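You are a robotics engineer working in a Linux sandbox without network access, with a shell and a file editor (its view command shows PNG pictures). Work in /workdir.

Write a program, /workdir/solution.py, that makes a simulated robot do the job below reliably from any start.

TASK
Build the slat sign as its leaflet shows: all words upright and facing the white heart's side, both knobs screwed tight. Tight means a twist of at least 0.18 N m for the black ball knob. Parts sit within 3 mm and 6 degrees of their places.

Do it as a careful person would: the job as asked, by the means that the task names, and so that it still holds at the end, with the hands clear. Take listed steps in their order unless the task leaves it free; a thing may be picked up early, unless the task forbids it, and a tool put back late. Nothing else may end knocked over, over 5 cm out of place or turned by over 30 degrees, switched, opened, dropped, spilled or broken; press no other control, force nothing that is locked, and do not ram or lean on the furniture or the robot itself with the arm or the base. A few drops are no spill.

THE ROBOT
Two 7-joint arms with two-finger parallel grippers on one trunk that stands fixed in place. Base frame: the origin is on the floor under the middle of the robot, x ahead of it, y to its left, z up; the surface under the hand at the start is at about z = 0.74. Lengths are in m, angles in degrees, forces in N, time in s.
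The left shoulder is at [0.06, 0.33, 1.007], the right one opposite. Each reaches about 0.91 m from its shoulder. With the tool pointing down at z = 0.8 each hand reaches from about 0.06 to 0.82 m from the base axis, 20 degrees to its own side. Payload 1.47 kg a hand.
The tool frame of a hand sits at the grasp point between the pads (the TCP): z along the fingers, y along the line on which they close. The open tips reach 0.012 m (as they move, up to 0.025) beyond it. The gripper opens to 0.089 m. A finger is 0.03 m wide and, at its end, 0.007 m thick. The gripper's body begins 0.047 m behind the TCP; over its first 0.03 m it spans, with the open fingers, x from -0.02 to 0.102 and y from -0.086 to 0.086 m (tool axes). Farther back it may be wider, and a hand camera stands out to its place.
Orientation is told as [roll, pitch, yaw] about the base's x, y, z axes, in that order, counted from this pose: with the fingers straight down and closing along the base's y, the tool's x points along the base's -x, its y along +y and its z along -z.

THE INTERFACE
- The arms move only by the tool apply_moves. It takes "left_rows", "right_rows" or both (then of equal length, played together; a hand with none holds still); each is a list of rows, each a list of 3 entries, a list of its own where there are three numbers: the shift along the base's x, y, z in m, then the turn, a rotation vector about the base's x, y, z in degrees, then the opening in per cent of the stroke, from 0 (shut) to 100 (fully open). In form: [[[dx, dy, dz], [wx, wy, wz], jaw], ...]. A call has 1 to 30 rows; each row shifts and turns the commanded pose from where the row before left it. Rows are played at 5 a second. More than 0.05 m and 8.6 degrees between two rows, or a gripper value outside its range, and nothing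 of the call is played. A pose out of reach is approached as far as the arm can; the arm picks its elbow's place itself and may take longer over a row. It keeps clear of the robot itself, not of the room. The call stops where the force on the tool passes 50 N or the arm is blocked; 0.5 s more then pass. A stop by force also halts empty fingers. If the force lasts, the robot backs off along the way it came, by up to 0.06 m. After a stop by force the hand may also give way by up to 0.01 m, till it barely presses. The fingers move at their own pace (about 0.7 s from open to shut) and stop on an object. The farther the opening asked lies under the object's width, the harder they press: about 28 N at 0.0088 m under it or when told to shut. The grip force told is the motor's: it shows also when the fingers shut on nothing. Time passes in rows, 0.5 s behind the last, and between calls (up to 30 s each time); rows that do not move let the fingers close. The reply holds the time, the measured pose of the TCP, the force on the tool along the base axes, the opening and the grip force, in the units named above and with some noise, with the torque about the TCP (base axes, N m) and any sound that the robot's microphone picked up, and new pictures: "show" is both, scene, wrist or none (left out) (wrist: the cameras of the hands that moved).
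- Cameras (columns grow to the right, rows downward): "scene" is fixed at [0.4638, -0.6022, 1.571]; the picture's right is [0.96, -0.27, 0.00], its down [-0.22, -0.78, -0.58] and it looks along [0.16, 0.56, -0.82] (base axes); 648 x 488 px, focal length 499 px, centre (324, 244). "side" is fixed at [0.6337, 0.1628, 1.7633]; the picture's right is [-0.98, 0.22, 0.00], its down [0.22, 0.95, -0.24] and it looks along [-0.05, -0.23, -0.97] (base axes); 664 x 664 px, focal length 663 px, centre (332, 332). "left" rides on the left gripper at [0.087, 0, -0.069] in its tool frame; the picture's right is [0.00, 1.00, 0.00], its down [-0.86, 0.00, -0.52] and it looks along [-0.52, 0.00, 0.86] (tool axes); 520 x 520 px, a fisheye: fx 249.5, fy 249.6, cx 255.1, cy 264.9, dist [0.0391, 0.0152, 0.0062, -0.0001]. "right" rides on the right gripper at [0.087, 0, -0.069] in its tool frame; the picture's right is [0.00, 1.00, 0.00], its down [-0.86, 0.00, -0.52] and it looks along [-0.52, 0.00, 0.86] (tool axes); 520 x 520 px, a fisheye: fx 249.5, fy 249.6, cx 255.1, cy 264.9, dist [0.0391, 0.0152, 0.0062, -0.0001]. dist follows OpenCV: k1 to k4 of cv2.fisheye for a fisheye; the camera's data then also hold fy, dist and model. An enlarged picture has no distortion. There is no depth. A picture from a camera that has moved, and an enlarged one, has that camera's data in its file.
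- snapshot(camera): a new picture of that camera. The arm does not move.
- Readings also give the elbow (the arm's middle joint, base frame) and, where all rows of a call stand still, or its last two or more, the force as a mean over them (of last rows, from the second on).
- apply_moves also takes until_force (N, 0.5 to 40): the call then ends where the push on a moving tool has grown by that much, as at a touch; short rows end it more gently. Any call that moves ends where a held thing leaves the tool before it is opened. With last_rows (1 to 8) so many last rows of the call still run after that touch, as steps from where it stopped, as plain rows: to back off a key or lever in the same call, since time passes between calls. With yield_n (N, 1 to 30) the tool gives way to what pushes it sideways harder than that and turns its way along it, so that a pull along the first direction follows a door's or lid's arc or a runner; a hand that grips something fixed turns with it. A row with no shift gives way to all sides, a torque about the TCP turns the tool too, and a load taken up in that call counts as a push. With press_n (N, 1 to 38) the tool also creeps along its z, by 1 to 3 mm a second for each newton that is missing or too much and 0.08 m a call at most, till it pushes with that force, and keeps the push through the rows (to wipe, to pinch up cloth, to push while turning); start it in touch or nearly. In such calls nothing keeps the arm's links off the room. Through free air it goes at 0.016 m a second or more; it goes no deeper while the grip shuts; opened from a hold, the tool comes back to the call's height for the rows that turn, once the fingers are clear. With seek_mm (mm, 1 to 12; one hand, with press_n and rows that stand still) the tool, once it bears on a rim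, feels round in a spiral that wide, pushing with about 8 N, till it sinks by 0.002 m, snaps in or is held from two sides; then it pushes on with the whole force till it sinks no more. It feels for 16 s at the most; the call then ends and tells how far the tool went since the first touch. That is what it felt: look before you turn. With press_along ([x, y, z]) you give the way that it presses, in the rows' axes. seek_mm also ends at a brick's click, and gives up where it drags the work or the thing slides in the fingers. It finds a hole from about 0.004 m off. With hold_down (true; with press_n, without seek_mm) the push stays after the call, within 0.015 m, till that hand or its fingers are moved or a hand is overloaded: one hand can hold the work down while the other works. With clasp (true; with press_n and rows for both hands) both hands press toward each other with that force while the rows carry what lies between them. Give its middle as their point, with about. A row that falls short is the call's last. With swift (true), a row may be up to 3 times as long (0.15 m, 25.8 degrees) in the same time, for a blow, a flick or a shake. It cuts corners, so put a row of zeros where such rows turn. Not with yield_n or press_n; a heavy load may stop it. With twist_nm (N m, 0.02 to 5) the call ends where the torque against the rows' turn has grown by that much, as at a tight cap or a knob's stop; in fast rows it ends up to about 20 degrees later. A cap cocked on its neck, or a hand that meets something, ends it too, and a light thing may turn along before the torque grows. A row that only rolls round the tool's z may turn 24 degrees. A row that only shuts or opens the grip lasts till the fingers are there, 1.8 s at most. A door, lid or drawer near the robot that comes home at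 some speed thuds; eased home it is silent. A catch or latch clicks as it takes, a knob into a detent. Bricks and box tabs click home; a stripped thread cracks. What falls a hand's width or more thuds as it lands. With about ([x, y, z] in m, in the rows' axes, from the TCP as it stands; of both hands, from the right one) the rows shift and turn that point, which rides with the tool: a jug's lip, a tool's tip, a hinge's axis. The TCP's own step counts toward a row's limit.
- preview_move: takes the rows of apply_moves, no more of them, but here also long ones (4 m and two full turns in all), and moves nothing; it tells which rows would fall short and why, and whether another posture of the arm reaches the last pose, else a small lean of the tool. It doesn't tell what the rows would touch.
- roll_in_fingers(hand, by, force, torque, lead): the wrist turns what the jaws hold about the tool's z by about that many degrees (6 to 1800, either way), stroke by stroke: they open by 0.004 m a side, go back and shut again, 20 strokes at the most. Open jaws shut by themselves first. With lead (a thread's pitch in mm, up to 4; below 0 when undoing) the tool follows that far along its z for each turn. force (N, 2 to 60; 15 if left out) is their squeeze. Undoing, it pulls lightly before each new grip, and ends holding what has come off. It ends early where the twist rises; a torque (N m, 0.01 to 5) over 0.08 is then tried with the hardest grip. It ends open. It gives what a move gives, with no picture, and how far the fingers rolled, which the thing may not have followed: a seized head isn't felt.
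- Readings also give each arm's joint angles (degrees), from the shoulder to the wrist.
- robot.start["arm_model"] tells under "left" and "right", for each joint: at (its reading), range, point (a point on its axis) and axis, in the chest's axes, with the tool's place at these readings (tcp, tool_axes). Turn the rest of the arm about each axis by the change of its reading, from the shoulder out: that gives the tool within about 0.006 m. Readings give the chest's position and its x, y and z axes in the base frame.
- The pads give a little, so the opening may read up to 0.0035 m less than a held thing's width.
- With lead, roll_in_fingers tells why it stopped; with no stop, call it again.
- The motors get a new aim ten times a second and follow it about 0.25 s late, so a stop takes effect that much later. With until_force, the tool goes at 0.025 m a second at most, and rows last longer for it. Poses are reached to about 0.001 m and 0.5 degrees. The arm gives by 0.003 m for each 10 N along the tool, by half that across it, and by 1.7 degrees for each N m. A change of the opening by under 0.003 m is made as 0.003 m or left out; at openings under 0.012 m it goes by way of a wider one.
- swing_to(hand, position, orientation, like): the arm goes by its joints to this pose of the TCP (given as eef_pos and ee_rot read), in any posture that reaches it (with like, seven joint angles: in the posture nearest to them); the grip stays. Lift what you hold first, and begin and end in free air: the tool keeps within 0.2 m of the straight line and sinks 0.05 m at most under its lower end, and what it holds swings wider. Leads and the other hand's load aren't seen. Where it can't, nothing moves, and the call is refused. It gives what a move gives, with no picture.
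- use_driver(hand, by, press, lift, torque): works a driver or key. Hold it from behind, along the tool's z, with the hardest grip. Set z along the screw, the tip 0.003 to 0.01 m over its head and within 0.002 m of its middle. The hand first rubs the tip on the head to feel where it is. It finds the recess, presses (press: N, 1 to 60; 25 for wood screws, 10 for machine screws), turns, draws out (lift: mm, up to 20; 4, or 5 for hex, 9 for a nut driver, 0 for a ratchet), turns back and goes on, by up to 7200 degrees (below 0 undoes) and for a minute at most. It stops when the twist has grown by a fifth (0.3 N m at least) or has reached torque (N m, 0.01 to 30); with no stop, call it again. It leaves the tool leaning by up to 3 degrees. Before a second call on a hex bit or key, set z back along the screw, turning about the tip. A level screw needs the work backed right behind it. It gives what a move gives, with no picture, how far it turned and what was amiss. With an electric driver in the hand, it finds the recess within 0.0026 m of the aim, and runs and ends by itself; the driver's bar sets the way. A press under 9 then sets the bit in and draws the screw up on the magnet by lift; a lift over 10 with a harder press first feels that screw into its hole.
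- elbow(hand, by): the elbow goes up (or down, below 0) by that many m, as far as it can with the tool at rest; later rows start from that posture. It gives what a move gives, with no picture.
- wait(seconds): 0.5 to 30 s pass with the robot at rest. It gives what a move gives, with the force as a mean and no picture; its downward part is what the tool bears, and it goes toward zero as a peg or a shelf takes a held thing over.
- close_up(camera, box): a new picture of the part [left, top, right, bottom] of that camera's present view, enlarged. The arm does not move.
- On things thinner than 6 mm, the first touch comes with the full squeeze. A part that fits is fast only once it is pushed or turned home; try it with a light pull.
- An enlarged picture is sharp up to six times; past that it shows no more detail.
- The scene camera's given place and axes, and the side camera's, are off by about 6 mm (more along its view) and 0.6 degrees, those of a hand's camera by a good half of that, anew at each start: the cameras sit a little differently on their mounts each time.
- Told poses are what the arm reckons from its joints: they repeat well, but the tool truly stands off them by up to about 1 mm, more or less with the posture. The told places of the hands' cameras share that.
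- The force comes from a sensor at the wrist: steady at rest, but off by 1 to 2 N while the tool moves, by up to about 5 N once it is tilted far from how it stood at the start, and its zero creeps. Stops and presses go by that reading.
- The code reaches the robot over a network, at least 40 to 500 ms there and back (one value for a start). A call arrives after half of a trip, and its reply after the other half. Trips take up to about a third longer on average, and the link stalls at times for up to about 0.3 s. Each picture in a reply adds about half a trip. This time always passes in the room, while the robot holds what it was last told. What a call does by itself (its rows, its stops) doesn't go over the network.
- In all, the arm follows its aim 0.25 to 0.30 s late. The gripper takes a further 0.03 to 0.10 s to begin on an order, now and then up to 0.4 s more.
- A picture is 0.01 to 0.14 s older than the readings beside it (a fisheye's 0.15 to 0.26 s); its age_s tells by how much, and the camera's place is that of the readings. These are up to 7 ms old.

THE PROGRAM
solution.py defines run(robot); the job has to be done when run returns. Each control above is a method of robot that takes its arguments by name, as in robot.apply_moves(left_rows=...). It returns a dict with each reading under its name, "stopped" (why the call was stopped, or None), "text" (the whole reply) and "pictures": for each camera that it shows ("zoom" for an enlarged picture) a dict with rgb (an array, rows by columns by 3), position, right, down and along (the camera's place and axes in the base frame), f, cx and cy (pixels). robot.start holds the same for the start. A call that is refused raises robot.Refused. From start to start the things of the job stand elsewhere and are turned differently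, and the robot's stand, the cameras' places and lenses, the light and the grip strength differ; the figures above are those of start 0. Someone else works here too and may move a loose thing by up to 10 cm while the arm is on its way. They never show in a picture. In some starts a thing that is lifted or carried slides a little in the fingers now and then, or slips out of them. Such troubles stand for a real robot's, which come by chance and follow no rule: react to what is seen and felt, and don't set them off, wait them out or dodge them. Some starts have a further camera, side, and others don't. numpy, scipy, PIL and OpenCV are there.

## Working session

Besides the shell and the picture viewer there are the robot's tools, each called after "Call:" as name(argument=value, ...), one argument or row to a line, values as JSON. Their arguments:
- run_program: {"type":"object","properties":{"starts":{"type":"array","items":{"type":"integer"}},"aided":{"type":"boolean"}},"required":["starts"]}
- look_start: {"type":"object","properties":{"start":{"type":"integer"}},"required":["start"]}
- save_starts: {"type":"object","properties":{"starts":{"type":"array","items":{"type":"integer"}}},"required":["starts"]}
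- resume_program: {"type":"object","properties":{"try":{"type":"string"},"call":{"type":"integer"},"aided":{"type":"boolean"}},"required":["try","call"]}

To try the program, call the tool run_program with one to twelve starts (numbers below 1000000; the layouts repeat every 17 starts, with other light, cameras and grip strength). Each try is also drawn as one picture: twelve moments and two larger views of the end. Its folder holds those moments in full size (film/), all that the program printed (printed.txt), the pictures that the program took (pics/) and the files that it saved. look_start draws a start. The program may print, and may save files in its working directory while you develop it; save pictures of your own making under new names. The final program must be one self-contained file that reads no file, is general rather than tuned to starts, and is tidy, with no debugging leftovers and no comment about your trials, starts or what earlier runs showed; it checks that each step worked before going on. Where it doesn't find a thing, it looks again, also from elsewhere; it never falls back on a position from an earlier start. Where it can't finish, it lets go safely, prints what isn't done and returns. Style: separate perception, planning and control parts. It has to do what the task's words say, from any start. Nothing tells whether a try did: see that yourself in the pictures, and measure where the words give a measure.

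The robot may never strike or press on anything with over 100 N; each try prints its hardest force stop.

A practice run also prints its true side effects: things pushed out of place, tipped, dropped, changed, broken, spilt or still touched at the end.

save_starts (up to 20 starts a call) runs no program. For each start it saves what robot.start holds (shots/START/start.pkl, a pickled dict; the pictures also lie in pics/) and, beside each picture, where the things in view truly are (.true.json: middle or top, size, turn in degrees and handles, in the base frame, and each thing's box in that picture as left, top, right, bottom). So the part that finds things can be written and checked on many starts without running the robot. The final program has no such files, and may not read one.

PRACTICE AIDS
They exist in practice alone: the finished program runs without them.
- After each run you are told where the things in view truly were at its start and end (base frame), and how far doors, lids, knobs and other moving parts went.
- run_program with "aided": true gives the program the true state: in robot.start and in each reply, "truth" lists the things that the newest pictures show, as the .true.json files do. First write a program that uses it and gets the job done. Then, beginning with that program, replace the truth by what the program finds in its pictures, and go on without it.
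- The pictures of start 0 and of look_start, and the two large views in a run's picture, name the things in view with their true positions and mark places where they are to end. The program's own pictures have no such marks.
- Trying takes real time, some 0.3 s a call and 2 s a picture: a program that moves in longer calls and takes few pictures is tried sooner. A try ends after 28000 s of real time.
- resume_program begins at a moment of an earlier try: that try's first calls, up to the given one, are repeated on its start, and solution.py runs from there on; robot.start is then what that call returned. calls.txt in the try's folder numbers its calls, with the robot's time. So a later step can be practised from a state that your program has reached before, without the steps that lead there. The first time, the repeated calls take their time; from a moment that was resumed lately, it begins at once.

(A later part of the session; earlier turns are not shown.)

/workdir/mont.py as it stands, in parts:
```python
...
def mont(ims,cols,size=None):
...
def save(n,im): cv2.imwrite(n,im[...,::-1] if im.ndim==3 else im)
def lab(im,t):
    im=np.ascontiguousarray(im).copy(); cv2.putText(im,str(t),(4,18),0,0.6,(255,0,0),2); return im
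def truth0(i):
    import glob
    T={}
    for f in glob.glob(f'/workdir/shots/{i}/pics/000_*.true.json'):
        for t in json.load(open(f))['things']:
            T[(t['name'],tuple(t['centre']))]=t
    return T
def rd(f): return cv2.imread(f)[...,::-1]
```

```bash
cd /workdir && cat src/e_find.py src/g_arm.py src/j_rig.py mk.sh trace.py f.sh dev.py mont.py
```

```text
# ======================================================================================
# Perception: finding things on the table
# ======================================================================================

CELL = 0.003
PART_COLOURS = ("brown", "green", "white", "black")
RESTING = {"foot": [(0, 0, 0)],
           "post": [(0, 0, 0), (0, 90, 0), (120 / 3 ** 0.5,) * 3, (0, 60, 0), (0, 45, 0), (0, 30, 0)],
           "slat": [(0, 0, 0), (90, 0, 0), (0, 90, 0), (0, 20, 0), (0, 45, 0)],
           "rail": [(0, 0, 0), (90, 0, 0), (0, 12, 0), (0, 35, 0)],
           "knob": [(0, 0, 0)]}  # turns into the ways in which a part may stand, lie or lean


def nearest_views(views, point, count):
    seeing = [view for view in views if view.sees(point[None])[0]]
    return sorted(seeing, key=lambda view: np.linalg.norm(view.position - point))[:count]


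def colour_share(views, colour, points):
    """For each point, the share of the views that show the colour there."""
    votes, weights = 0.0, 0.5
    for view in views:
        pixels = view.project(points)
        seen = read_pixels(view.clear, pixels).astype(float)
        votes, weights = votes + seen * read_pixels(view.colour(colour), pixels) / 255, weights + seen
    return votes / weights


def find_board(views, height):
    grid = level_grid(height, CELL)
    labels, _ = ndimage.label(ndimage.binary_opening(colour_share(views, "blue", grid) > 0.5, iterations=2))
    sizes = np.bincount(labels.ravel())
    corners = cv2.boxPoints(cv2.minAreaRect(grid[(labels > 0) & (sizes[labels] > 1500)][:, :2].astype(np.float32)))
    across = min(corners[1] - corners[0], corners[2] - corners[1], key=np.linalg.norm)
    rough = pose(np.r_[corners.mean(axis=0), height], rot(EZ * heading(across)))
    board, _ = fit_edges(BOARD, "blue", rough, views, SLIDE, reach=0.012, finest=0.002)
    pegs = np.mean(BOARD.boxes[1:], axis=1)
    return min(board, board @ HALF_TURN, key=lambda place: colour_share(views, "blue", apply(place, pegs)).mean())


def find_leaflet(views, table_z):
    """Finds the leaflet by its lower edge: white paper above, none on the table before it or to its sides."""
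    grid = level_grid(table_z, CELL)
    paper, ground = (colour_share(views, "white", grid + EZ * up).astype(np.float32) for up in (0.005, 0.0))
    along = np.linspace(-0.2, 0.2, 21)
    inside = np.c_[np.full(21, 0.003), along]
    outside = np.r_[inside - (0.012, 0), [(x, y) for x in (0.003, 0.01) for y in (-0.23, -0.22, 0.22, 0.23)]]
    seeds = np.argwhere(paper > 0.5)[::2]
    guesses = []
    for yaw in np.arange(-60, 60, 1.5):
        high, low = (read_pixels(image, (seeds[:, None] + spots @ rot(EZ * yaw)[:2, :2].T / CELL)[..., ::-1])
                     for image, spots in ((paper, inside), (ground, outside)))
        scores = high.mean(axis=1) - low.mean(axis=1)
        guesses.append((scores.max(), pose(grid[tuple(seeds[scores.argmax()])], rot(EZ * yaw) @ rot(EY * LEAFLET_LEAN))))
    return fit_edges(LEAFLET, "white", max(guesses, key=lambda guess: guess[0])[1], views, SLIDE, 0.015, finest=0.003)[0]


class Votes:
    """For each cell of the space over the table, the share of the views that show each colour there."""

    def __init__(self, views, table_z):
        ground = level_grid(table_z + CELL / 2, CELL)
        rows, columns = np.array(ground.shape[:2]) // 8
        coarse = ground[:8 * rows:8, :8 * columns:8] + 3.5 * CELL * (EX + EY)
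        self.origin, self.table_z = ground[0, 0], table_z
        self.shares = np.zeros((len(PART_COLOURS), 8 * rows, 8 * columns, 72), np.uint8)
        layers = []
        for view in views:
            steep = view.rays(np.dstack(np.indices(view.clear.shape)[::-1])) @ view.pose[2, :3] < -0.5
            seen = view.clear * steep
            layers.append((view, seen, np.dstack([view.colour(name) * seen for name in PART_COLOURS])))
        for level in range(self.shares.shape[3]):
            votes = np.zeros((8 * rows, 8 * columns, len(PART_COLOURS)), np.uint16)
            count = np.zeros(votes.shape[:2], np.uint8)
            for view, seen, colours in layers:
                pixels = cv2.resize(view.project(coarse + EZ * CELL * level).astype(np.float32), None, fx=8, fy=8)
                votes += cv2.remap(colours, pixels, None, cv2.INTER_LINEAR)
                count += cv2.remap(seen, pixels, None, cv2.INTER_LINEAR)
            self.shares[..., level] = np.minimum(votes.transpose(2, 0, 1) / (count + np.float32(0.7)), 255)

    def candidates(self, shape, colour, solids, count=5):
        """Poses at which the shape is filled with its colour and not surrounded by it, clear of the solids."""
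        shares = self.shares[PART_COLOURS.index(colour)]
        cells = np.argwhere(shares > 60)
        points = self.origin + CELL * cells
        taken = np.zeros(len(cells), bool)
        for place, box in solids:
            taken |= box_distance(points, place, box) < 0.003
        free = shares.copy()
        free[tuple(cells[taken].T)] = 0
        low, high = shape.boxes[0] - shape.middle
        inset = 0.0065 if shape is KNOB else 0.003
        inside = box_surface(low + inset, high - inset, 0.016)
        around = box_surface(low - 0.011 + inset, high + 0.011 - inset, 0.02)
        around = around[np.sum((around < low) | (around > high), axis=1) == 1]

        def score(middles, turns, order):
            means = []
            for volume, spots in ((free, inside), (shares, around)):
                places = (middles[:, :, None] + turns @ spots.T - self.origin[:, None]) / CELL
                places[:, 2] = np.maximum(places[:, 2], 0)
                means.append(ndimage.map_coordinates(volume, places.transpose(1, 0, 2), order=order).mean(axis=1))
            sunk = self.table_z - 0.002 - middles[:, 2] + np.abs(turns[:, 2]) @ high
            return (means[0] - 0.8 * means[1]) / 255 - 50 * np.maximum(sunk, 0)

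        random = np.random.default_rng(0)
        surround = np.mean([shares[tuple(np.clip(cells + step, 0, np.array(shares.shape) - 1).T)]
                            for step in itertools.product((-14, 0, 14), (-14, 0, 14), (0,))], axis=0)
        seeds = points[free[tuple(cells.T)] > np.maximum(130, surround + 50)]
        seeds = random.permutation(seeds)[:1200]
        if not len(seeds):
            return []
        tries = [rot(EZ * yaw) @ rot(rest) for rest in RESTING[shape.kind]
                 for yaw in range(0, 1 if shape is KNOB else 360, 24)]
        scores = np.array([score(seeds, np.tile(turn, (len(seeds), 1, 1)), 0) for turn in tries])
        best = spread_out(seeds, scores.max(axis=0), 0.008, 80)
        middles, turns = seeds[best], np.array(tries)[scores.argmax(axis=0)[best]]
        scores = score(middles, turns, 1)
        may_turn = {"knob": (0, 0, 0), "foot": (0, 0, 1)}.get(shape.kind, (1, 1, 1))
        levers = np.sqrt(np.sum(high ** 2) - high ** 2)
        for size in np.geomspace(0.01, 0.001, 160):
            steps = random.normal(0, size, (2, len(middles), 3)) * (random.random((2, len(middles), 3)) < 0.35)
            moved = middles + np.einsum("nij,nj->ni", turns, steps[0])
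            swung = turns @ Rotation.from_rotvec(steps[1] * may_turn / levers).as_matrix()
            new = score(moved, swung, 1)
            better = new > scores
            middles[better], turns[better], scores[better] = moved[better], swung[better], new[better]
        self.scores = scores[spread_out(middles, scores, 0.02, count)]  #DEV
        return [pose(middles[k] - turns[k] @ shape.middle, turns[k])
                for k in spread_out(middles, scores, 0.02, count) if scores[k] > 0.15]


def spread_out(points, scores, distance, count):
    """The numbers of the best points, no two of them closer than the distance."""
    chosen, scores = [], scores.copy()
    while len(chosen) < count and np.isfinite(scores.max()):
        chosen.append(scores.argmax())
        scores[np.linalg.norm(points - points[chosen[-1]], axis=1) < distance] = -np.inf
    return chosen


# ======================================================================================
# Planning: the arms
# ======================================================================================


class Arm:
    """Kinematics of one arm, from the model that the robot gives."""

    def __init__(self, model, chest):
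        self.at = np.array(model["at"])
        self.low, self.high = np.array(model["range"], float).T
        self.points = apply(chest, model["point"])
        self.axes = unit(np.array(model["axis"]) @ chest[:3, :3].T)
        self.tool = chest @ pose(model["tcp"], Rotation.from_matrix(np.transpose(model["tool_axes"])).as_matrix())
        self.shoulder = self.points[0]

    def forward(self, joints):
        """The tool's pose, and a point on each joint's axis and that axis."""
        r, t = np.eye(3), np.zeros(3)
        points, axes = np.empty((7, 3)), np.empty((7, 3))
        for k, change in enumerate(joints - self.at):
            points[k], axes[k] = r @ self.points[k] + t, r @ self.axes[k]
            r = r @ rot(self.axes[k] * change)
            t = points[k] - r @ self.points[k]
        return pose(t, r) @ self.tool, points, axes

    def posture(self, tool, least_bend=32.0):
        """Joint angles that reach a pose with the elbow up and away from the joints' ends, or None."""
        out = tool[:3, 3] - 0.247 * tool[:3, 2] - self.shoulder
        if not 0.17 < np.linalg.norm(out) < 0.73:
            return None
        joints = np.array([heading(out) * self.axes[0, 2], 0.0, 0.0, 100.0, 0.0, 80.0, 0.0])
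        now, _, axes = self.forward(joints)
        joints[6] = (heading(tool[:3, 1]) - heading(now[:3, 1])) * np.sign(axes[6, 2])
        for step in range(40):
            joints[6] = (joints[6] + 180) % 360 - 180
            now, points, axes = self.forward(joints)
            error = np.r_[(tool[:3, 3] - now[:3, 3]) / 0.3, cv2.Rodrigues(tool[:3, :3] @ now[:3, :3].T)[0].ravel()]
            slope = np.c_[np.cross(axes, now[:3, 3] - points) / 0.3, axes].T
            excess = joints[6] - np.clip(joints[6], -160, 160)
            if np.linalg.norm(error) < 0.002 and abs(excess) < 2:
                break
            spare = np.eye(7)[6] * (abs(excess) > 0 and step > 6) + np.eye(7)[2] * (0.02 if step > 6 else 1.0)
            slope, error = np.r_[slope, [spare]], np.r_[error, -np.radians(excess) * spare[6]]
            change = np.degrees(np.linalg.solve(slope.T @ slope + 0.002 * np.eye(7), slope.T @ error))
            joints += change * min(1.0, 25 / (np.abs(change).max() + 1e-9))
            joints[3] = max(joints[3], least_bend)
        else:
            return None
        return joints if np.all((joints > self.low + 8) & (joints < self.high - 8)) else None


# ======================================================================================
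# Control: plain moves and pictures
# ======================================================================================

STROKE = 0.089
CAMERA_MOUNT = pose((0.0868, 0, -0.0692), [[0, -0.85583, -0.51726], [1, 0, 0], [0, -0.51726, 0.85583]])


class Rig:
    """The robot with its latest readings."""

    def __init__(self, robot):
        self.robot = robot
        self.readings = dict(robot.start)
        chest = pose(self.readings["chest position"], np.transpose(self.readings["chest axes"]))
        self.arms = {hand: Arm(self.readings["arm_model"][hand], chest) for hand in HANDS}
        self.lens = {hand: View(robot.snapshot(camera=hand)["pictures"][hand], hand) for hand in HANDS}
        self.correction = {hand: np.eye(4) for hand in HANDS}  # of each camera on its mount
        self.bias = {hand: np.eye(4) for hand in HANDS}  # from the told tool to the one under its camera
        self.aim = {hand: self.told_tool(hand) for hand in HANDS}
        self.opening = {hand: min(self.width(hand), STROKE) for hand in HANDS}

    def told_tool(self, hand):
        turn = Rotation.from_euler("xyz", self.readings[hand + "_ee_rot"], degrees=True)
        return pose(self.readings[hand + "_eef_pos"], turn.as_matrix() @ TOOL_DOWN)

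    def tool(self, hand):
        told, bias = self.told_tool(hand), self.bias[hand]
        return pose(told[:3, 3] + bias[:3, 3], bias[:3, :3] @ told[:3, :3])

    def as_told(self, hand, tool):
        bias = self.bias[hand]
        return pose(tool[:3, 3] - bias[:3, 3], bias[:3, :3].T @ tool[:3, :3])

    def width(self, hand):
        return self.readings[hand + "_grip_width"]

    def joints(self, hand):
        return np.array(self.readings[hand + "_joint angles"])

    def call(self, name, **arguments):
        reply = getattr(self.robot, name)(**arguments)
        self.readings.update(reply)
        trace_call(self, name, arguments, reply)  #DEV
        return reply

    def play(self, goals, step=0.04, turn_step=8.0, rest=0, **options):
        """Moves hands straight to their goals, then holds still for some rows."""
        ways = {}
        for hand, goal in goals.items():
            gap, angle = pose_gap(self.aim[hand], self.told_tool(hand))
            start = self.aim[hand] if gap < 0.002 and angle < 1.2 else self.told_tool(hand)
            self.aim[hand] = start if goal is None else self.as_told(hand, goal)
            ways[hand] = self.aim[hand][:3, 3] - start[:3, 3], rotvec(self.aim[hand] @ inverse(start))
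        count = int(np.ceil(max(max(np.linalg.norm(shift) / step, np.linalg.norm(turn) / turn_step)
                                for shift, turn in ways.values()) - 1e-6))
        rows = {}
        for hand, (shift, turn) in ways.items():
            jaw = 100 * self.opening[hand] / STROKE
            rows[hand + "_rows"] = ([[(shift / count).tolist(), (turn / count).tolist(), jaw] for _ in range(count)]
                                    + [[[0, 0, 0], [0, 0, 0], jaw]] * max(rest, count == 0))
        for first in range(0, max(count + rest, 1), 30):
            reply = self.call("apply_moves", **{key: part[first:first + 30] for key, part in rows.items()}, **options)
            if reply["stopped"]:
                break
        if reply["stopped"] or "press_n" in options or "yield_n" in options:
            self.aim.update({hand: self.told_tool(hand) for hand in goals})
        return reply

    def move(self, hand, goal=None, **options):
        return self.play({hand: goal}, **options)

    def shift(self, hand, shift, **options):
        return self.move(hand, shifted(self.tool(hand), shift), **options)

    def set_opening(self, hand, opening):
        self.opening[hand] = opening
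        self.move(hand, rest=2)

    def swing(self, hand, goal):
        told = self.as_told(hand, goal)
        angles = Rotation.from_matrix(told[:3, :3] @ TOOL_DOWN).as_euler("xyz", degrees=True)
        reply = self.call("swing_to", hand=hand, position=told[:3, 3].tolist(), orientation=angles.tolist(),
                          like=self.arms[hand].posture(told).tolist())
        self.aim[hand] = told
        return reply

    def settle(self):
        self.call("wait", seconds=0.6)

    def view_of(self, hand, picture):
        view = View(picture, hand, self.correction[hand])
        view.tool, told = view.told @ inverse(CAMERA_MOUNT), self.told_tool(hand)
        view.width = self.width(hand)
        self.bias[hand] = pose(view.tool[:3, 3] - told[:3, 3], view.tool[:3, :3] @ told[:3, :3].T)
        trace_view(self, view, picture)  #DEV
        return view

    def snapshot(self, hand):
        return self.view_of(hand, self.call("snapshot", camera=hand)["pictures"][hand])

    def close_up(self, hand, points, margin=0.008):
        """An enlarged view of the points."""
        local = apply(inverse(self.tool(hand) @ CAMERA_MOUNT @ self.correction[hand]), points)
        pixels, lens = self.lens[hand].pixels_of(local), self.lens[hand]
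        spare = margin * lens.focal[0] / np.linalg.norm(local, axis=1, keepdims=True)
        low, high = (pixels - spare).min(axis=0), (pixels + spare).max(axis=0)
        half = int(np.clip((high - low).max() / 2, 30, 200))
        x, y = np.clip((low + high) / 2, half, np.array(lens.rgb.shape[1::-1]) - half).astype(int).tolist()
        reply = self.call("close_up", camera=hand, box=[x - half, y - half, x + half, y + half])
        return self.view_of(hand, reply["pictures"]["zoom"])


#!/bin/bash
cd /workdir; cat src/*.py trace.py $1 > solution.py; python3 -m py_compile solution.py
import sys,pickle,time
np.set_printoptions(suppress=True,linewidth=200,legacy='1.25')
TR={'n':2,'views':[],'t0':time.time()}
def mm(v): return np.round(np.asarray(v)*1000,1)
def pp(P): return f"{mm(P[:3,3])}{rotvec(P).round(1)}"
def trace_call(rig,name,a,r):
    TR['n']+=1
    if name in('snapshot','close_up','preview_move'): return
    hs=[a['hand']] if 'hand' in a else [h for h in HANDS if h+'_rows' in a]
    opt={k:v for k,v in a.items() if k not in('hand','left_rows','right_rows','position','orientation','like')}
    extra=' '.join(l for l in r['text'].split('\n') if not l.startswith(('left_','right_','chest','time','truth')))[:400]
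    for h in hs:
        print(f"   #{TR['n']} t{r['time']:.0f} {name[:5]} {h[0]} {opt or ''} {mm(r[h+'_eef_pos'])} {r[h+'_ee_rot']} F{r.get(h+'_mean force',r[h+'_wrist_force'])} M{r[h+'_moment']} w{r[h+'_grip_width']*1000:.1f}/{r[h+'_grip_force']:.0f} {('STOP '+str(r['stopped'])) if r['stopped'] else ''} {extra}")
def trace_view(rig,view,picture):
    p={k:v for k,v in picture.items() if k!='rgb'}
    p.update(jpg=cv2.imencode('.png',view.rgb)[1],cam=view.hand,fix=rig.correction[view.hand],width=view.width,n=TR['n'],truth=rig.readings.get('truth'))
    view.n=TR['n']
    with open('views.pkl','ab') as f: pickle.dump(p,f)
#!/bin/bash
sed -E 's/(left|right) joints allow a turn[^]]*\]//g; s/the force on the tool changed by as much as was asked.*/TOUCH/; s/grooved //g; s/black ball //g'
import glob,sys,time
for _f in sorted(glob.glob('/workdir/src/*.py')): exec(compile(open(_f).read(),_f,'exec'))
from mont import *
MOUNT=pose([0.0868,0,-0.0692],np.array([[0,-0.85583,-0.51726],[1,0,0],[0,-0.51726,0.85583]]))
def mkview(p,cal=None):
    v=View(p,p['state'][p['cam']+'_grip_width'],Calibration() if cal is None else Calibration(*cal[p['cam']][:4])); v.tag=p['tag']; return v
def draw(v,shape,place,solids=(),sc=1,im=None):
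    im=cv2.resize((255*(v.rgb/255)**0.7).astype(np.uint8),None,fx=sc,fy=sc) if im is None else im; sp=visible_edges(shape,place,v,solids)
    for u,o in zip(v.project(sp[0]),sp[3]): cv2.circle(im,tuple(np.round(((u+.5)*sc-.5)*8).astype(int)),8,(255,0,0) if o else (0,255,0),-1,cv2.LINE_AA,3)
    return im
def loadviews(d):
    V=[]
    with open(f'/workdir/runs/{d}/views.pkl','rb') as f:
        while True:
            try: p=pickle.load(f)
            except EOFError: break
            p['rgb']=cv2.imdecode(p.pop('jpg'),1); v=View(p,p['cam'],p['fix']); v.n=p['n']; v.width=p['width']; v.tool=v.told@inverse(MOUNT); v.truth=p['truth']; v.p=p; V.append(v)
    return V
np.set_printoptions(suppress=True,linewidth=200,legacy='1.25')
import pickle,cv2,numpy as np,json,sys
def mont(ims,cols,size=None):
    if size: ims=[cv2.resize(i,size,interpolation=cv2.INTER_AREA) for i in ims]
    h=max(i.shape[0] for i in ims); w=max(i.shape[1] for i in ims)
    rows=(len(ims)+cols-1)//cols
    o=np.zeros((rows*h,cols*w,3),np.uint8)
    for k,i in enumerate(ims):
        if i.ndim==2: i=np.dstack([i]*3)
        o[k//cols*h:k//cols*h+i.shape[0],k%cols*w:k%cols*w+i.shape[1]]=i
    return o
def save(n,im): cv2.imwrite(n,im[...,::-1] if im.ndim==3 else im)
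def lab(im,t):
    im=np.ascontiguousarray(im).copy(); cv2.putText(im,str(t),(4,18),0,0.6,(255,0,0),2); return im
def truth0(i):
    import glob
    T={}
    for f in glob.glob(f'/workdir/shots/{i}/pics/000_*.true.json'):
        for t in json.load(open(f))['things']:
            T[(t['name'],tuple(t['centre']))]=t
    return T
def rd(f): return cv2.imread(f)[...,::-1]
```

```bash
cd /workdir && cat t14.py t10.py x6.py; cat shots/0/pics/000_side.true.json | head -c 2500; ls runs; df -h . | tail -1; du -sh runs
```

```text
from dev import *
cal=pickle.load(open('cal.pkl','rb'))
for d in list(cal)[int(sys.argv[1])::2]:
    L=pickle.load(open(d+'/log.pkl','rb')); T=list(truth0(int(d[-2:])%17).values())
    V=[mkview(p,cal[d]) for p in L if p['tag']=='survey']; t0=time.time()
    z=np.mean([cal[d][h][4] for h in HANDS]); B=find_board(V,z); Lf=find_leaflet(V,z-0.009); t1=time.time()
    vo=Votes(V,z-0.009); t2=time.time(); sol=[(Lf,EASEL)]
    print(d[-2:],'board',B[:2,3].round(3),round(heading(B[:3,0])),'leaflet',Lf[:2,3].round(3),round(heading(Lf[:3,0])))
    for n,S,c in [('foot',FOOT,'brown'),('post',POST,'white'),('post',POST,'white'),('rail',RAIL,'brown')]+[(c+' slat',SLAT,c) for c in PART_COLOURS]+[('knob',KNOB,'black')]*2:
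        C=vo.candidates(S,c,sol,3); tc=np.array([t['centre'] for t in T if n in t['name']])
        err=[np.linalg.norm(tc-apply(P,S.middle),axis=1).min()*1000 for P in C]
        k=[i for i,e in enumerate(err) if e<20]
        if k: sol.append((C[k[0]],S.boxes[0]))
        bad=[round(s,2) for s,e in zip(vo.scores,err) if e>60]
        print(' ',n[:5],('' if k and k[0]==0 else '!!'),round(vo.scores[k[0]],2) if k else None,bad[:1],end='')
    print('\n   time',np.diff([t0,t1,t2,time.time()]).round(1))
from dev import *
def outline(view,centre):
    axes=axes_zx(centre-view.position,view.pose[:3,0])
    ang=np.radians(np.arange(0,360,5)); spokes=np.c_[np.cos(ang),np.sin(ang)]@axes[:,:2].T
    ticks=np.arange(0.008,0.022,0.0001)
    px=view.project(centre+spokes[:,None]*ticks[:,None])
    g=read_pixels(cv2.GaussianBlur(view.rgb.astype(np.float32).mean(2),(0,0),0.8),px)
    rise=ndimage.gaussian_filter1d(np.sqrt(g),2,axis=1,order=1,mode='nearest')
    dark=np.percentile(g[:,:20],85)
    sc=rise*np.exp(-np.cumsum(np.clip(g/dark-1.3,0,1),1)/15)
    k=sc.argmax(1); ok=rise[np.arange(len(k)),k]>0.06
    return unit(centre+spokes*ticks[k][:,None]-view.position)[ok]
def misses(c,a,eyes,rays,q,step=0.0004):
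    r0,rn,zn,r1,z1,r2,z2,r3,h=q
    near=eyes-c; near=near-rays*np.sum(near*rays,1)[:,None]
    t=np.arange(-0.013,0.0131,step)
    z=(near@a)[:,None]+(rays@a)[:,None]*t; rho=np.sqrt(np.maximum(np.sum(near**2,1)[:,None]+t**2-z**2,0))
    return np.maximum(np.abs(z)-h,(rho-np.interp(z,[-h,zn,z1,z2,h],[rn,rn,r1,r2,r3]))*0.85).min(1)
q=np.array([9.5,9.5,-11.5,14,-5,14,6,5,15])/1000
cal=pickle.load(open('cal.pkl','rb')); I=[]
k=np.arange(60)+.5; zz=1-2*k/60; AX=np.c_[np.sqrt(1-zz**2)*np.cos(k*2.39996),np.sqrt(1-zz**2)*np.sin(k*2.39996),zz]
def fit(c,a,E,R,q,n=30):
    B=axes_zx(a,[0.3,0.5,0.8] if abs(a@unit([.3,.5,.8]))<0.9 else EX)
    r=least_squares(lambda p:misses(c+p[:3]/1000,unit(B@[p[3]/15,p[4]/15,1]),E,R,q)*1000,np.zeros(5)+1e-3,loss='cauchy',f_scale=0.3,diff_step=None,x_scale=1.0,max_nfev=n)
    return r.cost/len(R),c+r.x[:3]/1000,unit(B@[r.x[3]/15,r.x[4]/15,1])
for d in cal:
    L=pickle.load(open(d+'/log.pkl','rb')); T=truth0(int(d.split('start')[1])%17)
    for key in set(p['tag'] for p in L if isinstance(p['tag'],tuple) and 'knob' in p['tag'][0]):
        t=min((t for t in T.values() if t['name']==key[0]),key=lambda t:np.linalg.norm(np.subtract(t['centre'],key[1])))
        V=[mkview(p,cal[d][0]) for p in L if p['tag']==key]; c=np.array(t['centre'])
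        if not t['tilt'] and len(I)>5: continue
        O=[outline(v,c) for v in V]; R=np.concatenate(O); E=np.concatenate([np.tile(v.position,(len(o),1)) for v,o in zip(V,O)])
        F=sorted((fit(c,a,E,R,q) for a in AX[::2]),key=lambda f:f[0])
        print(t['tilt'],[(round(f[0]*1000,1),round(angle_between(f[2],EZ))) for f in F[:1]+[f for f in F if angle_between(f[2],F[0][2])>20][:2]])
        F=[f for f in F if abs(angle_between(f[2],EZ)-t["tilt"])<15 and (t["tilt"]!=90 or f[2][0]<0)]; I.append([F[0][1],F[0][2],V,O,t['tilt']])
def allm(p):
    q=p[:9]/1000; out=[]
    for i,(c,a,V,O,tl) in enumerate(I):
        x=p[9+6*i:15+6*i]; B=axes_zx(a,EX+EY*0.3); aa=unit(B@[x[4]/15,x[5]/15,1])
        out.append([(angle_between(aa,EZ)-tl)*0.1] if tl else aa[:2]*6)
        for j,(v,o) in enumerate(zip(V,O)): out.append(misses(c+v.pose[:3,:2]@x[2*j:2*j+2]/1000,aa,v.position,o,q)*1000)
    return np.concatenate(out)
r=least_squares(allm,np.r_[q*1000,np.zeros(6*len(I))],loss='soft_l1',f_scale=0.1,max_nfev=60); print(r.x[:9].round(2),np.median(np.abs(r.fun))); q=r.x[:9]/1000
ims=[]
for c,a,V,O,tl in I:
    R=np.concatenate(O); E=np.concatenate([np.tile(v.position,(len(o),1)) for v,o in zip(V,O)])
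    F=sorted((fit(c,a,E,R,q) for a in AX[::2]),key=lambda f:f[0]); _,c,a=F[0]
    print(tl,[(float(round(f[0]*1000,1)),round(angle_between(f[2],EZ))) for f in F[:1]+[f for f in F if angle_between(f[2],F[0][2])>20][:2]])
    if tl:
      for v,o in zip(V,O):
        im=(255*(v.rgb/255)**0.6).astype(np.uint8); px=np.indices((300,300))[::-1].transpose(1,2,0).reshape(-1,2)+110
        m=misses(c,a,v.position,v.rays(px)@v.pose[:3,:3].T,q).reshape(300,300)
        for u in v.project(v.position+o): cv2.circle(im,tuple(u.round().astype(int)),1,(0,255,0),-1)
        im=im[110:410,110:410]; im[np.abs(m)<0.00008]=(255,0,0); ims.append(im)
save('v/a.png',mont(ims,4))
ST=[([0.40,0.10,1.04],y) for y in (10,95,180,265)]+[([0.58,0.10,1.05],180),([0.6,0.36,1.05],180)]+[([0.42,0.38,1.04],y) for y in (280,195,110,25)]
def fingers(w,q=(0,0.0145,0.0115,0.015,0.007)):
    d,a,tp,b,t=q; rows=[]
    for s in (-1,1):
        y=s*(w/2+d)
        rows+=[edge_spots([-a,y,-0.022],[-a,y,0.008],-EX,-s*EY),edge_spots([-0.011,y,tp],[0.011,y,tp],EZ,-s*EY),edge_spots([b,y+s*t,-0.006],[b,y+s*t,0.009],EX,s*EY)]
    return Shape('knob',[centred_box((0.03,w,0.04))],np.concatenate(rows))
def survey(rig):
    V=[];FV={h:[] for h in HANDS}
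    for k,((P,y),(Q,z)) in enumerate(zip(ST,ST[::-1])):
        rig.play({'right':pose(np.array(P)*[1,-1,1],pointing_down(-y)),'left':pose(Q,pointing_down(z))},0.045,8.4,rest=4)
        for h in HANDS: v=rig.snapshot(h); mask_own_hand(v,v.tool,v.width); V.append(v)
        for h,kk in (('right',0),('left',9)):
            if k==kk:
                for s in (-1,1): FV[h].append(rig.close_up(h,apply(rig.tool(h),[[0,0.047*s,-0.002]]),0.028))
    fix={}
    for h in HANDS:
        for v in FV[h]:
            v.pose=CAMERA_MOUNT; g=cv2.blur(v.rgb.max(2),(3,3)); v.colours={'black':np.clip((100-g.astype(float))*8,0,255).astype(np.uint8)}
        F,s=fit_edges(fingers(v.width),'black',np.eye(4),FV[h],(0,1,2),0.008); fix[h]=inverse(CAMERA_MOUNT)@inverse(F)@CAMERA_MOUNT
    for v in V: v.pose=v.told@fix[v.hand]
    rig.correction,pts=calibrate(V,np.concatenate([np.r_[fix[h][:3,3]*1000,0,0,0] for h in HANDS]))
    for h in HANDS: print(h,'fingers at',mm(apply(CAMERA_MOUNT@rig.correction[h]@inverse(fix[h])@inverse(CAMERA_MOUNT),[0,0,0])))
def handsolids(v): return [(v.tool,b) for b in hand_boxes(v.width+0.001)[:7]]
def run(robot):
    sys.stdout=open('out.txt','w',buffering=1)
    rig=Rig(robot); T=robot.start['truth']; survey(rig)
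    park={h:pose([0.3,0.5*SIDE[h],1.08],pointing_down(180)) for h in HANDS}
    def tp(t,dz): return pose(np.add(t['centre'],[0,0,dz]),rot(EZ*t['yaw']))
    get=lambda n:[t for t in T if n in t['name']]
    W={'foot':tp(get('sign foot')[0],-0.022),'posts':[],'hand':None}
    def high(P,z): P=P.copy(); P[2,3]=z; return P
    def plan(P,goals,grasps,z):
        best=None
        for h in HANDS:
            for G in goals:
                for c,g in grasps:
                    qs=[rig.arms[h].posture(X) for X in (P@g,high(P@g,z),W['foot']@G@g,high(W['foot']@G@g,z))]
                    if any(q is None for q in qs): continue
                    c+=max(abs(q[6]) for q in qs)/300-SIDE[h]*P[1,3]
                    if best is None or c<best[0]: best=(c,h,G,g)
        return best[1:]
    def pick(S,P,h,g,op,z):
        if W['hand']!=h: rig.swing(OTHER[h],park[OTHER[h]]); W['hand']=h
        rig.swing(h,high(P@g,z)); rig.opening[h]=op
        rig.move(h,shifted(P@g,EZ*0.06),rest=4)
        v=rig.close_up(h,apply(P,S.corners))
        if S is not KNOB:
            Q,s=fit_edges(S,None,P,[v],LEVEL_MOVE,0.003,handsolids(v)); print('hover',pp(inverse(P)@Q),s); P=Q
        rig.move(h,P@g,until_force=8,step=0.02); rig.set_opening(h,0); X=rig.tool(h)
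        rig.move(h,high(P@g,z),step=0.025)
        return inverse(X)@P
    def inhand(h,S,H):
        v=rig.close_up(h,apply(rig.tool(h)@H,S.corners),0.005)
        Q,s=fit_edges(S,None,v.tool@H,[v],ANY_MOVE,0.002,handsolids(v),finest=0.0005); print('inhand change',pp(inverse(v.tool@H)@Q),round(s,2),'held',mm((inverse(v.tool)@Q)[:3,3]),np.degrees((inverse(v.tool)@Q)[[0,2],1]).round(2))
        return inverse(v.tool)@Q
    def refit(h,held=()):
        v=rig.close_up(h,apply(W['foot'],FOOT.corners)); sol=handsolids(v)+[(v.tool@H,b) for S,H in held for b in S.boxes]
        Q,s=fit_edges(FOOT,None,W['foot'],[v],LEVEL_MOVE,0.004,sol+[(p,b) for p in W['posts'] for b in POST.boxes]+[(W['foot']@G,S.boxes[0]) for S,G in done],finest=0.0005); print('foot',pp(inverse(W['foot'])@Q),round(s,2))
        W['posts']=[Q@inverse(W['foot'])@p for p in W['posts']]; W['foot']=Q
        for i,p in enumerate(W['posts']):
            v=rig.close_up(h,apply(p,POST.corners),0.005)
            Q,s=fit_edges(POST,None,p,[v],ANY_MOVE,0.002,sol+[(W['foot']@G,S.boxes[0]) for S,G in done],finest=0.0004); W['posts'][i]=Q; r=inverse(W['foot'])@Q
            print('post',i,mm(r[:3,3]),'top',mm(apply(r,EZ*0.13)),round(heading(r[:3,0]),1),round(s,2))
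    def fine(h,X):
        rig.move(h,X,step=0.004,rest=4); print('   err',pp(inverse(X)@rig.tool(h)))
    def truth(): print('TRUTH',[(t['name'],t['centre'],t['yaw'],t['tilt']) for t in rig.readings.get('truth') or [] if np.linalg.norm(np.subtract(t['centre'],W['foot'][:3,3])[:2])<0.11 and 'board' not in t['name']])
    D=lambda yaw,p:pose(p,pointing_down(yaw))
    done=[]
    for t,G in zip(get('post'),(pose([-TENON_X,0,FOOT_HEIGHT]),pose([TENON_X,0,FOOT_HEIGHT],rot(EZ*180)))):
        print('== post'); P=tp(t,-0.077)
        h,G,g=plan(P,[G],[(0,D(180,[0,0,0.122])),(0.3,D(0,[0,0,0.122]))],1.08)
        H=pick(POST,P,h,g,0.05,1.08)
        rig.swing(h,high(W['foot']@G@g,1.08)); rig.move(h,shifted(W['foot']@G@g,EZ*0.035),rest=4)
        H=inhand(h,POST,H); refit(h,[(POST,H)]); X=W['foot']@G@inverse(H)
        fine(h,shifted(X,EZ*0.026))
        rig.move(h,shifted(X,-EZ*0.002),step=0.002,until_force=5); print('depth left',mm(rig.tool(h)[:3,3]-X[:3,3]))
        rig.move(h,rest=10,press_n=12); print('depth left',mm(rig.tool(h)[:3,3]-X[:3,3]))
        rig.move(h,rest=10,press_n=25); print('depth left',mm(rig.tool(h)[:3,3]-X[:3,3]))
        rig.move(h,rest=3); H=inhand(h,POST,H)
        rig.shift(h,EZ*0.004,step=0.002,rest=4); H=inhand(h,POST,H); truth()
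        rig.shift(h,-EZ*0.008,step=0.002,until_force=8)
        rig.set_opening(h,0.05); rig.shift(h,EZ*0.08,step=0.02,rest=4); W['posts'].append(W['foot']@G); refit(h); truth()
        rig.move(h,high(rig.tool(h),1.05))
    for k,c in enumerate(('brown','green','white','black')):
        print('== slat',c); P=tp(get(c+' slat')[0],0); G=pose([0,0,FOOT_HEIGHT+0.016+0.032*k])
        h,G,g=plan(P,[G],[(0,D(180,[-0.01,0,0.0265])),(0,D(0,[0.01,0,0.0265]))],1.02)
        H=pick(SLAT,P,h,g,0.03,1.02)
        top=pose([0,0,FOOT_HEIGHT+POST_HEIGHT+0.016])
        rig.swing(h,high(W['foot']@G@g,1.02)); rig.settle(); H=inhand(h,SLAT,H); refit(h,[(SLAT,H)])
        rig.move(h,shifted(W['foot']@top@inverse(H),EZ*0.012),rest=4)
        H=inhand(h,SLAT,H); refit(h,[(SLAT,H)])
        a,b=(apply(p,[0.0125,0,0.13]) for p in W['posts']); E=pose((a+b)/2+EZ*0.016,axes_zx(EZ,b-a)); X=E@inverse(H)
        fine(h,shifted(X,EZ*0.003))
        r=rig.move(h,shifted(X,-EZ*0.008),step=0.001,until_force=3); print('entered',pp(inverse(E)@rig.tool(h)@H))
        if r['stopped'] or rig.tool(h)[2,3]-X[2,3]>-0.006:
            rig.move(h,rest=5,press_n=5,seek_mm=3); print('sought',pp(inverse(E)@rig.tool(h)@H)); rig.settle(); H=inhand(h,SLAT,H); truth()
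        d=min(0.075,0.098-0.032*k+0.032+0.002)
        rig.shift(h,-EZ*(d+rig.tool(h)[2,3]-X[2,3]),step=0.005,until_force=6); print('down',pp(inverse(E)@rig.tool(h)@H))
        rig.set_opening(h,0.025); rig.move(h,high(rig.tool(h),1.0),step=0.02,rest=4); done.append((SLAT,G)); refit(h); truth()
    print('== rail'); P=tp(get('rail')[0],0); G=pose([0,0,FOOT_HEIGHT+POST_HEIGHT+0.007])
    h,G,g=plan(P,[G,G@pose(rotation=rot(EZ*180))],[(0,D(180,[0,0,0.019])),(0,D(0,[0,0,0.019]))],1.02)
    H=pick(RAIL,P,h,g,0.055,1.02)
    rig.swing(h,high(W['foot']@G@g,1.02)); rig.settle(); H=inhand(h,RAIL,H); keep=[inverse(W['foot'])@p for p in W['posts']]; refit(h,[(RAIL,H)]); W['posts']=[W['foot']@p for p in keep]
    a,b=(apply(p,[0,0,0.154]) for p in W['posts']); E=pose((a+b)/2+EZ*0.007,axes_zx(EZ,b-a)@G[:3,:3]); X=E@inverse(H)
    rig.move(h,shifted(X,EZ*0.01)); fine(h,shifted(X,EZ*0.003)); rig.snapshot(h)
    r=rig.move(h,shifted(X,-EZ*0.008),step=0.001,until_force=3); print('entered',pp(inverse(E)@rig.tool(h)@H))
    if r['stopped'] or rig.tool(h)[2,3]-X[2,3]>-0.006:
        rig.move(h,rest=5,press_n=5,seek_mm=3); print('sought',pp(inverse(E)@rig.tool(h)@H))
    rig.settle(); H=inhand(h,RAIL,H)
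    rig.shift(h,-EZ*(0.028+rig.tool(h)[2,3]-X[2,3]),step=0.003,until_force=8); print('down',pp(inverse(E)@rig.tool(h)@H))
    rig.set_opening(h,0.055); rig.move(h,high(rig.tool(h),1.02),step=0.02,rest=4); done.append((RAIL,G)); W['posts']=[]; refit(h); truth()
    for t,s in zip(get('knob'),(-1,1)):
        print('== knob'); P=tp(t,0); 
        h,G,g=plan(P,[pose([s*TENON_X,0,0.176+0.015],rot(EZ*a)) for a in (0,90,180,270)],[(0,D(a,[0,0,0.013])) for a in range(0,360,45)],1.02)
        H=pick(KNOB,P,h,g,0.045,1.02); H[1,3]=0
        rig.swing(h,high(W['foot']@G@g,1.02)); rig.move(h,shifted(W['foot']@G@g,EZ*0.03),rest=4); rig.close_up(h,apply(rig.tool(h)@H,KNOB.corners))
        R=W['foot']@done[-1][1]; v=rig.close_up(h,apply(R,RAIL.corners)); Q,su=fit_edges(RAIL,None,R,[v],LEVEL_MOVE,0.003,handsolids(v)); print('rail',pp(inverse(R)@Q),su)
        X=Q@inverse(R)@W['foot']@G@inverse(H); fine(h,shifted(X,EZ*0.003))
        r=rig.move(h,shifted(X,-EZ*0.008),step=0.001,until_force=3); print('entered',mm(rig.tool(h)[:3,3]-X[:3,3]))
        if s>0: rig.move(h,rest=5,press_n=5,seek_mm=2); print('sought',mm(rig.tool(h)[:3,3]-X[:3,3]))
        rig.close_up(h,apply(rig.tool(h)@H,KNOB.corners),0.02); truth()
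        for i in range(5):
            r=rig.call('roll_in_fingers',hand=h,by=360 if i==0 else 1080,lead=1.0,torque=0.25,force=20); print('rolled',mm(rig.tool(h)[:3,3]-X[:3,3]),[k for k in r if not k.startswith(('left','right'))])
            rig.close_up(h,apply(rig.tool(h)@H,KNOB.corners),0.02); truth()
            if r['stopped']: break
        rig.aim[h]=rig.told_tool(h); rig.set_opening(h,0.05); rig.move(h,high(rig.tool(h),1.02),rest=4); refit(h); truth()
{"time_s": 0.0, "things": [{"name": "sign foot", "centre": [0.592, -0.068, 0.771], "size": [0.24, 0.076, 0.044], "yaw": 116.0, "tilt": 0, "foot_top_z": [0.749, 0.793], "box": [263, 270, 398, 419]}, {"name": "grooved post", "centre": [0.632, -0.393, 0.826], "size": [0.032, 0.026, 0.154], "yaw": 75.0, "tilt": 0, "foot_top_z": [0.749, 0.903], "box": [244, 113, 271, 174]}, {"name": "grooved post", "centre": [0.637, -0.231, 0.826], "size": [0.032, 0.026, 0.154], "yaw": 180.0, "tilt": 0, "foot_top_z": [0.749, 0.903], "box": [260, 213, 290, 264]}, {"name": "brown slat", "centre": [0.491, 0.257, 0.765], "size": [0.171, 0.009, 0.032], "yaw": 85.0, "tilt": 0, "foot_top_z": [0.749, 0.781], "box": [433, 481, 464, 607]}, {"name": "green slat", "centre": [0.575, 0.178, 0.765], "size": [0.171, 0.009, 0.032], "yaw": -89.0, "tilt": 0, "foot_top_z": [0.749, 0.781], "box": [360, 441, 397, 561]}, {"name": "white slat", "centre": [0.405, 0.007, 0.765], "size": [0.171, 0.009, 0.032], "yaw": -144.0, "tilt": 0, "foot_top_z": [0.749, 0.781], "box": [421, 317, 497, 407]}, {"name": "black slat", "centre": [0.647, 0.179, 0.765], "size": [0.171, 0.009, 0.032], "yaw": 76.0, "tilt": 0, "foot_top_z": [0.749, 0.781], "box": [325, 452, 334, 575]}, {"name": "top rail", "centre": [0.39, -0.259, 0.756], "size": [0.24, 0.034, 0.014], "yaw": -87.0, "tilt":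 0, "foot_top_z": [0.749, 0.763], "box": [392, 138, 456, 277]}, {"name": "black ball knob", "centre": [0.457, -0.268, 0.764], "size": [0.028, 0.028, 0.03], "yaw": -111.0, "tilt": 0, "foot_top_z": [0.749, 0.779], "box": [374, 198, 391, 217]}, {"name": "black ball knob", "centre": [0.525, -0.341, 0.764], "size": [0.028, 0.028, 0.03], "yaw": -110.0, "tilt": 0, "foot_top_z": [0.749, 0.779], "box": [323, 167, 340, 186]}, {"name": "blue project board", "centre": [0.503, -0.068, 0.749], "size": [0.68, 0.34, 0.019], "yaw": -89.0, "tilt": 0, "foot_top_z": [0.74, 0.759], "box": [235, 122, 554, 582]}]}002_start1
004_start1
005_start1
006_start10
006_start8
007_start13
007_start3
007_start4
007_start6
008_start37
008_start38
008_start39
008_start40
008_start41
008_start42
008_start43
008_start45
008_start47
008_start48
008_start49
008_start50
009_start0
009_start12
009_start17
009_start9
/dev/vda        252G  3.0G   79G   4% /
1.4G	runs
```

View /workdir/start0/pics/000_scene.png

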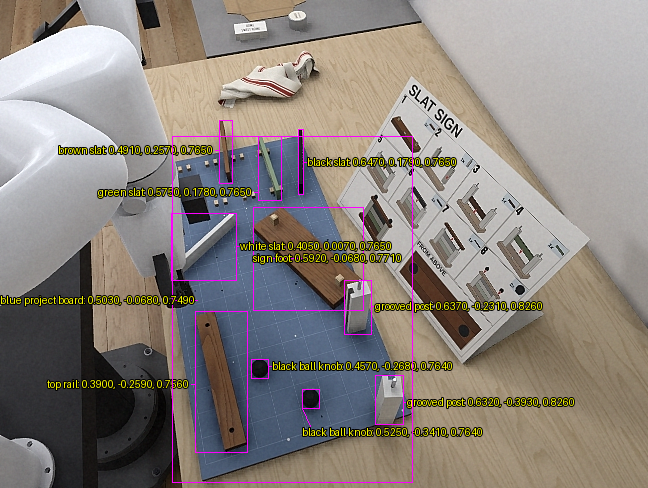

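```bash
cd /workdir && cat > t16.py <<'E'
from mont import *
for i in range(17):
    T=list(truth0(i).values())
    print(i,' '.join(f"{t['name'].split()[-1][:2] if 'slat' not in t['name'] else t['name'][:2].upper()}({t['centre'][0]*100:.0f},{t['centre'][1]*100:.0f},{t['yaw']:.0f}"+(f" T{t['tilt']:.0f} z{t['centre'][2]:.3f}" if t['tilt'] else '')+')' for t in T))
E
python3 t16.py; python3 - <<'E'
import sys; sys.path.insert(0,'/workdir')
from mont import *
save('/workdir/v/a.png',mont([lab(rd(f'/workdir/shots/{i}/pics/000_scene.png'),i) for i in (3,4,6,8,13,10)],3,(560,422)))
E
```

```text
0 fo(59,-7,116) po(63,-39,75) po(64,-23,180) BR(49,26,85) GR(57,18,-89) WH(40,1,-144) BL(65,18,76) ra(39,-26,-87) kn(46,-27,-111) kn(52,-34,-110) bo(50,-7,-89)
1 fo(44,-7,-90) po(52,-34,-89) po(47,-37,-118) BR(26,22,-107) GR(58,9,-100) WH(33,11,92) BL(43,18,-90) ra(30,-26,-88) kn(40,-23,-151) kn(47,-31,170) bo(42,-7,-90) SL(75,-10,-80)
2 fo(49,-13,-55) po(37,-29,-130) po(50,-30,67) BR(36,12,-89) GR(45,18,120) WH(27,19,-101) BL(55,12,-100) ra(30,-32,-87) kn(57,-32,-84) kn(49,-38,-22) bo(41,-13,-89) SL(74,-0,-92)
3 fo(63,-6,-99) po(67,-26,-175) po(68,-21,178) BR(50,36,-83) GR(32,11,107 T102 z0.747) WH(41,28,-90) BL(63,33,110) ra(40,-16,-88) kn(51,-33,162) kn(57,-30,96) bo(52,3,-90)
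4 fo(50,-9,9) po(64,-33,-116) po(52,-55,177 T90 z0.753) BR(47,14,-91) GR(66,-3,87) WH(39,21,-116) BL(53,9,-99) ra(40,-29,-89) kn(53,-41,-97) kn(33,-7,-152 T26 z0.760) bo(51,-10,-91) SL(86,-17,-106)
5 fo(50,-7,110) po(55,-34,-167) po(44,-34,-23) BR(54,17,83) GR(26,23,68) WH(37,26,87) BL(43,17,-91) ra(29,-27,-89) kn(22,-31,90 T90 z0.754) kn(56,-26,125) bo(41,-8,-91) SL(72,-6,-86)
6 fo(48,-1,-89) po(58,-38,114) po(69,-27,-88 T52 z0.798) BR(60,11,-73) GR(56,27,-168) WH(34,27,-24) BL(42,15,-174) ra(35,-20,-87) kn(41,7,172) kn(57,-22,-80) bo(46,-1,-89) SL(79,-10,-87)
7 fo(54,4,-90) po(40,-40,-104 T90 z0.756) po(61,-30,-14) BR(53,32,-142) GR(68,33,100) WH(36,34,81) BL(65,12,83) ra(40,-16,-88) kn(37,13,-34) kn(52,-32,-130) bo(52,4,-90)
8 fo(38,-11,95) po(56,-30,-43) po(46,-32,-19) BR(29,19,-137) GR(55,2,68) WH(26,3,-73) BL(43,18,-90) ra(30,-26,-88) kn(53,-44,-139 T135 z0.754) kn(46,-44,10) bo(42,-7,-90) SL(73,-14,-92)
9 fo(54,0,108) po(62,-29,-141) po(56,-35,13) BR(42,23,-89) GR(56,33,119 T7 z0.765) WH(34,27,-46) BL(33,8,-42) ra(36,-21,-87) kn(56,-27,28) kn(58,-19,-70) bo(47,-2,-89) SL(80,5,-96)
10 fo(56,-0,77) po(56,-24,101) po(41,-48,-108 T90 z0.756) BR(40,26,113) GR(57,26,107) WH(32,6,-140) BL(48,22,-90) ra(35,-21,-88) kn(49,-35,-87) kn(57,-30,-125) bo(46,-2,-90)
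11 fo(37,9,-156) po(52,-21,-16) po(45,-30,-136) BR(26,31,-116) GR(58,16,-92) WH(34,34,97) BL(48,36,67) ra(29,-16,-90) kn(36,-18,-81) kn(44,-24,69) bo(41,3,-92) SL(74,12,-94)
12 fo(42,3,-3) po(54,-33,-157) po(53,-23,-99) BR(35,18,94) GR(48,14,165) WH(40,28,92) BL(55,28,-107) ra(29,-18,-90) kn(37,-28,-156) kn(55,-16,159) bo(41,1,-92) SL(73,12,-83)
13 fo(63,-7,-16) po(60,6,-54) po(54,-34,159) BR(55,12,95) GR(72,14,106) WH(49,30,-85) BL(37,27,-70 T102 z0.748) ra(45,-21,-88) kn(63,-21,73) kn(63,-28,177) bo(56,-2,-90)
14 fo(37,9,-8) po(36,-14,35) po(45,-28,-103) BR(34,36,-75) GR(44,21,-170) WH(26,26,-110) BL(56,18,95) ra(29,-14,-88) kn(56,-14,-166) kn(52,-19,40) bo(41,5,-90) SL(73,17,-81)
15 fo(61,-10,92) po(60,-43,124) po(60,-32,-169) BR(62,17,42) GR(54,12,-90) WH(34,-2,122) BL(46,20,-85) ra(35,-31,-88) kn(28,-26,116 T29 z0.760) kn(47,-46,114) bo(46,-12,-90)
16 fo(39,-11,88) po(53,-32,2) po(47,-28,179) BR(58,6,88) GR(26,13,86) WH(30,12,-89) BL(42,12,-89) ra(30,-32,-87) kn(44,-45,-112) kn(37,-33,-124) bo(41,-12,-89)
```

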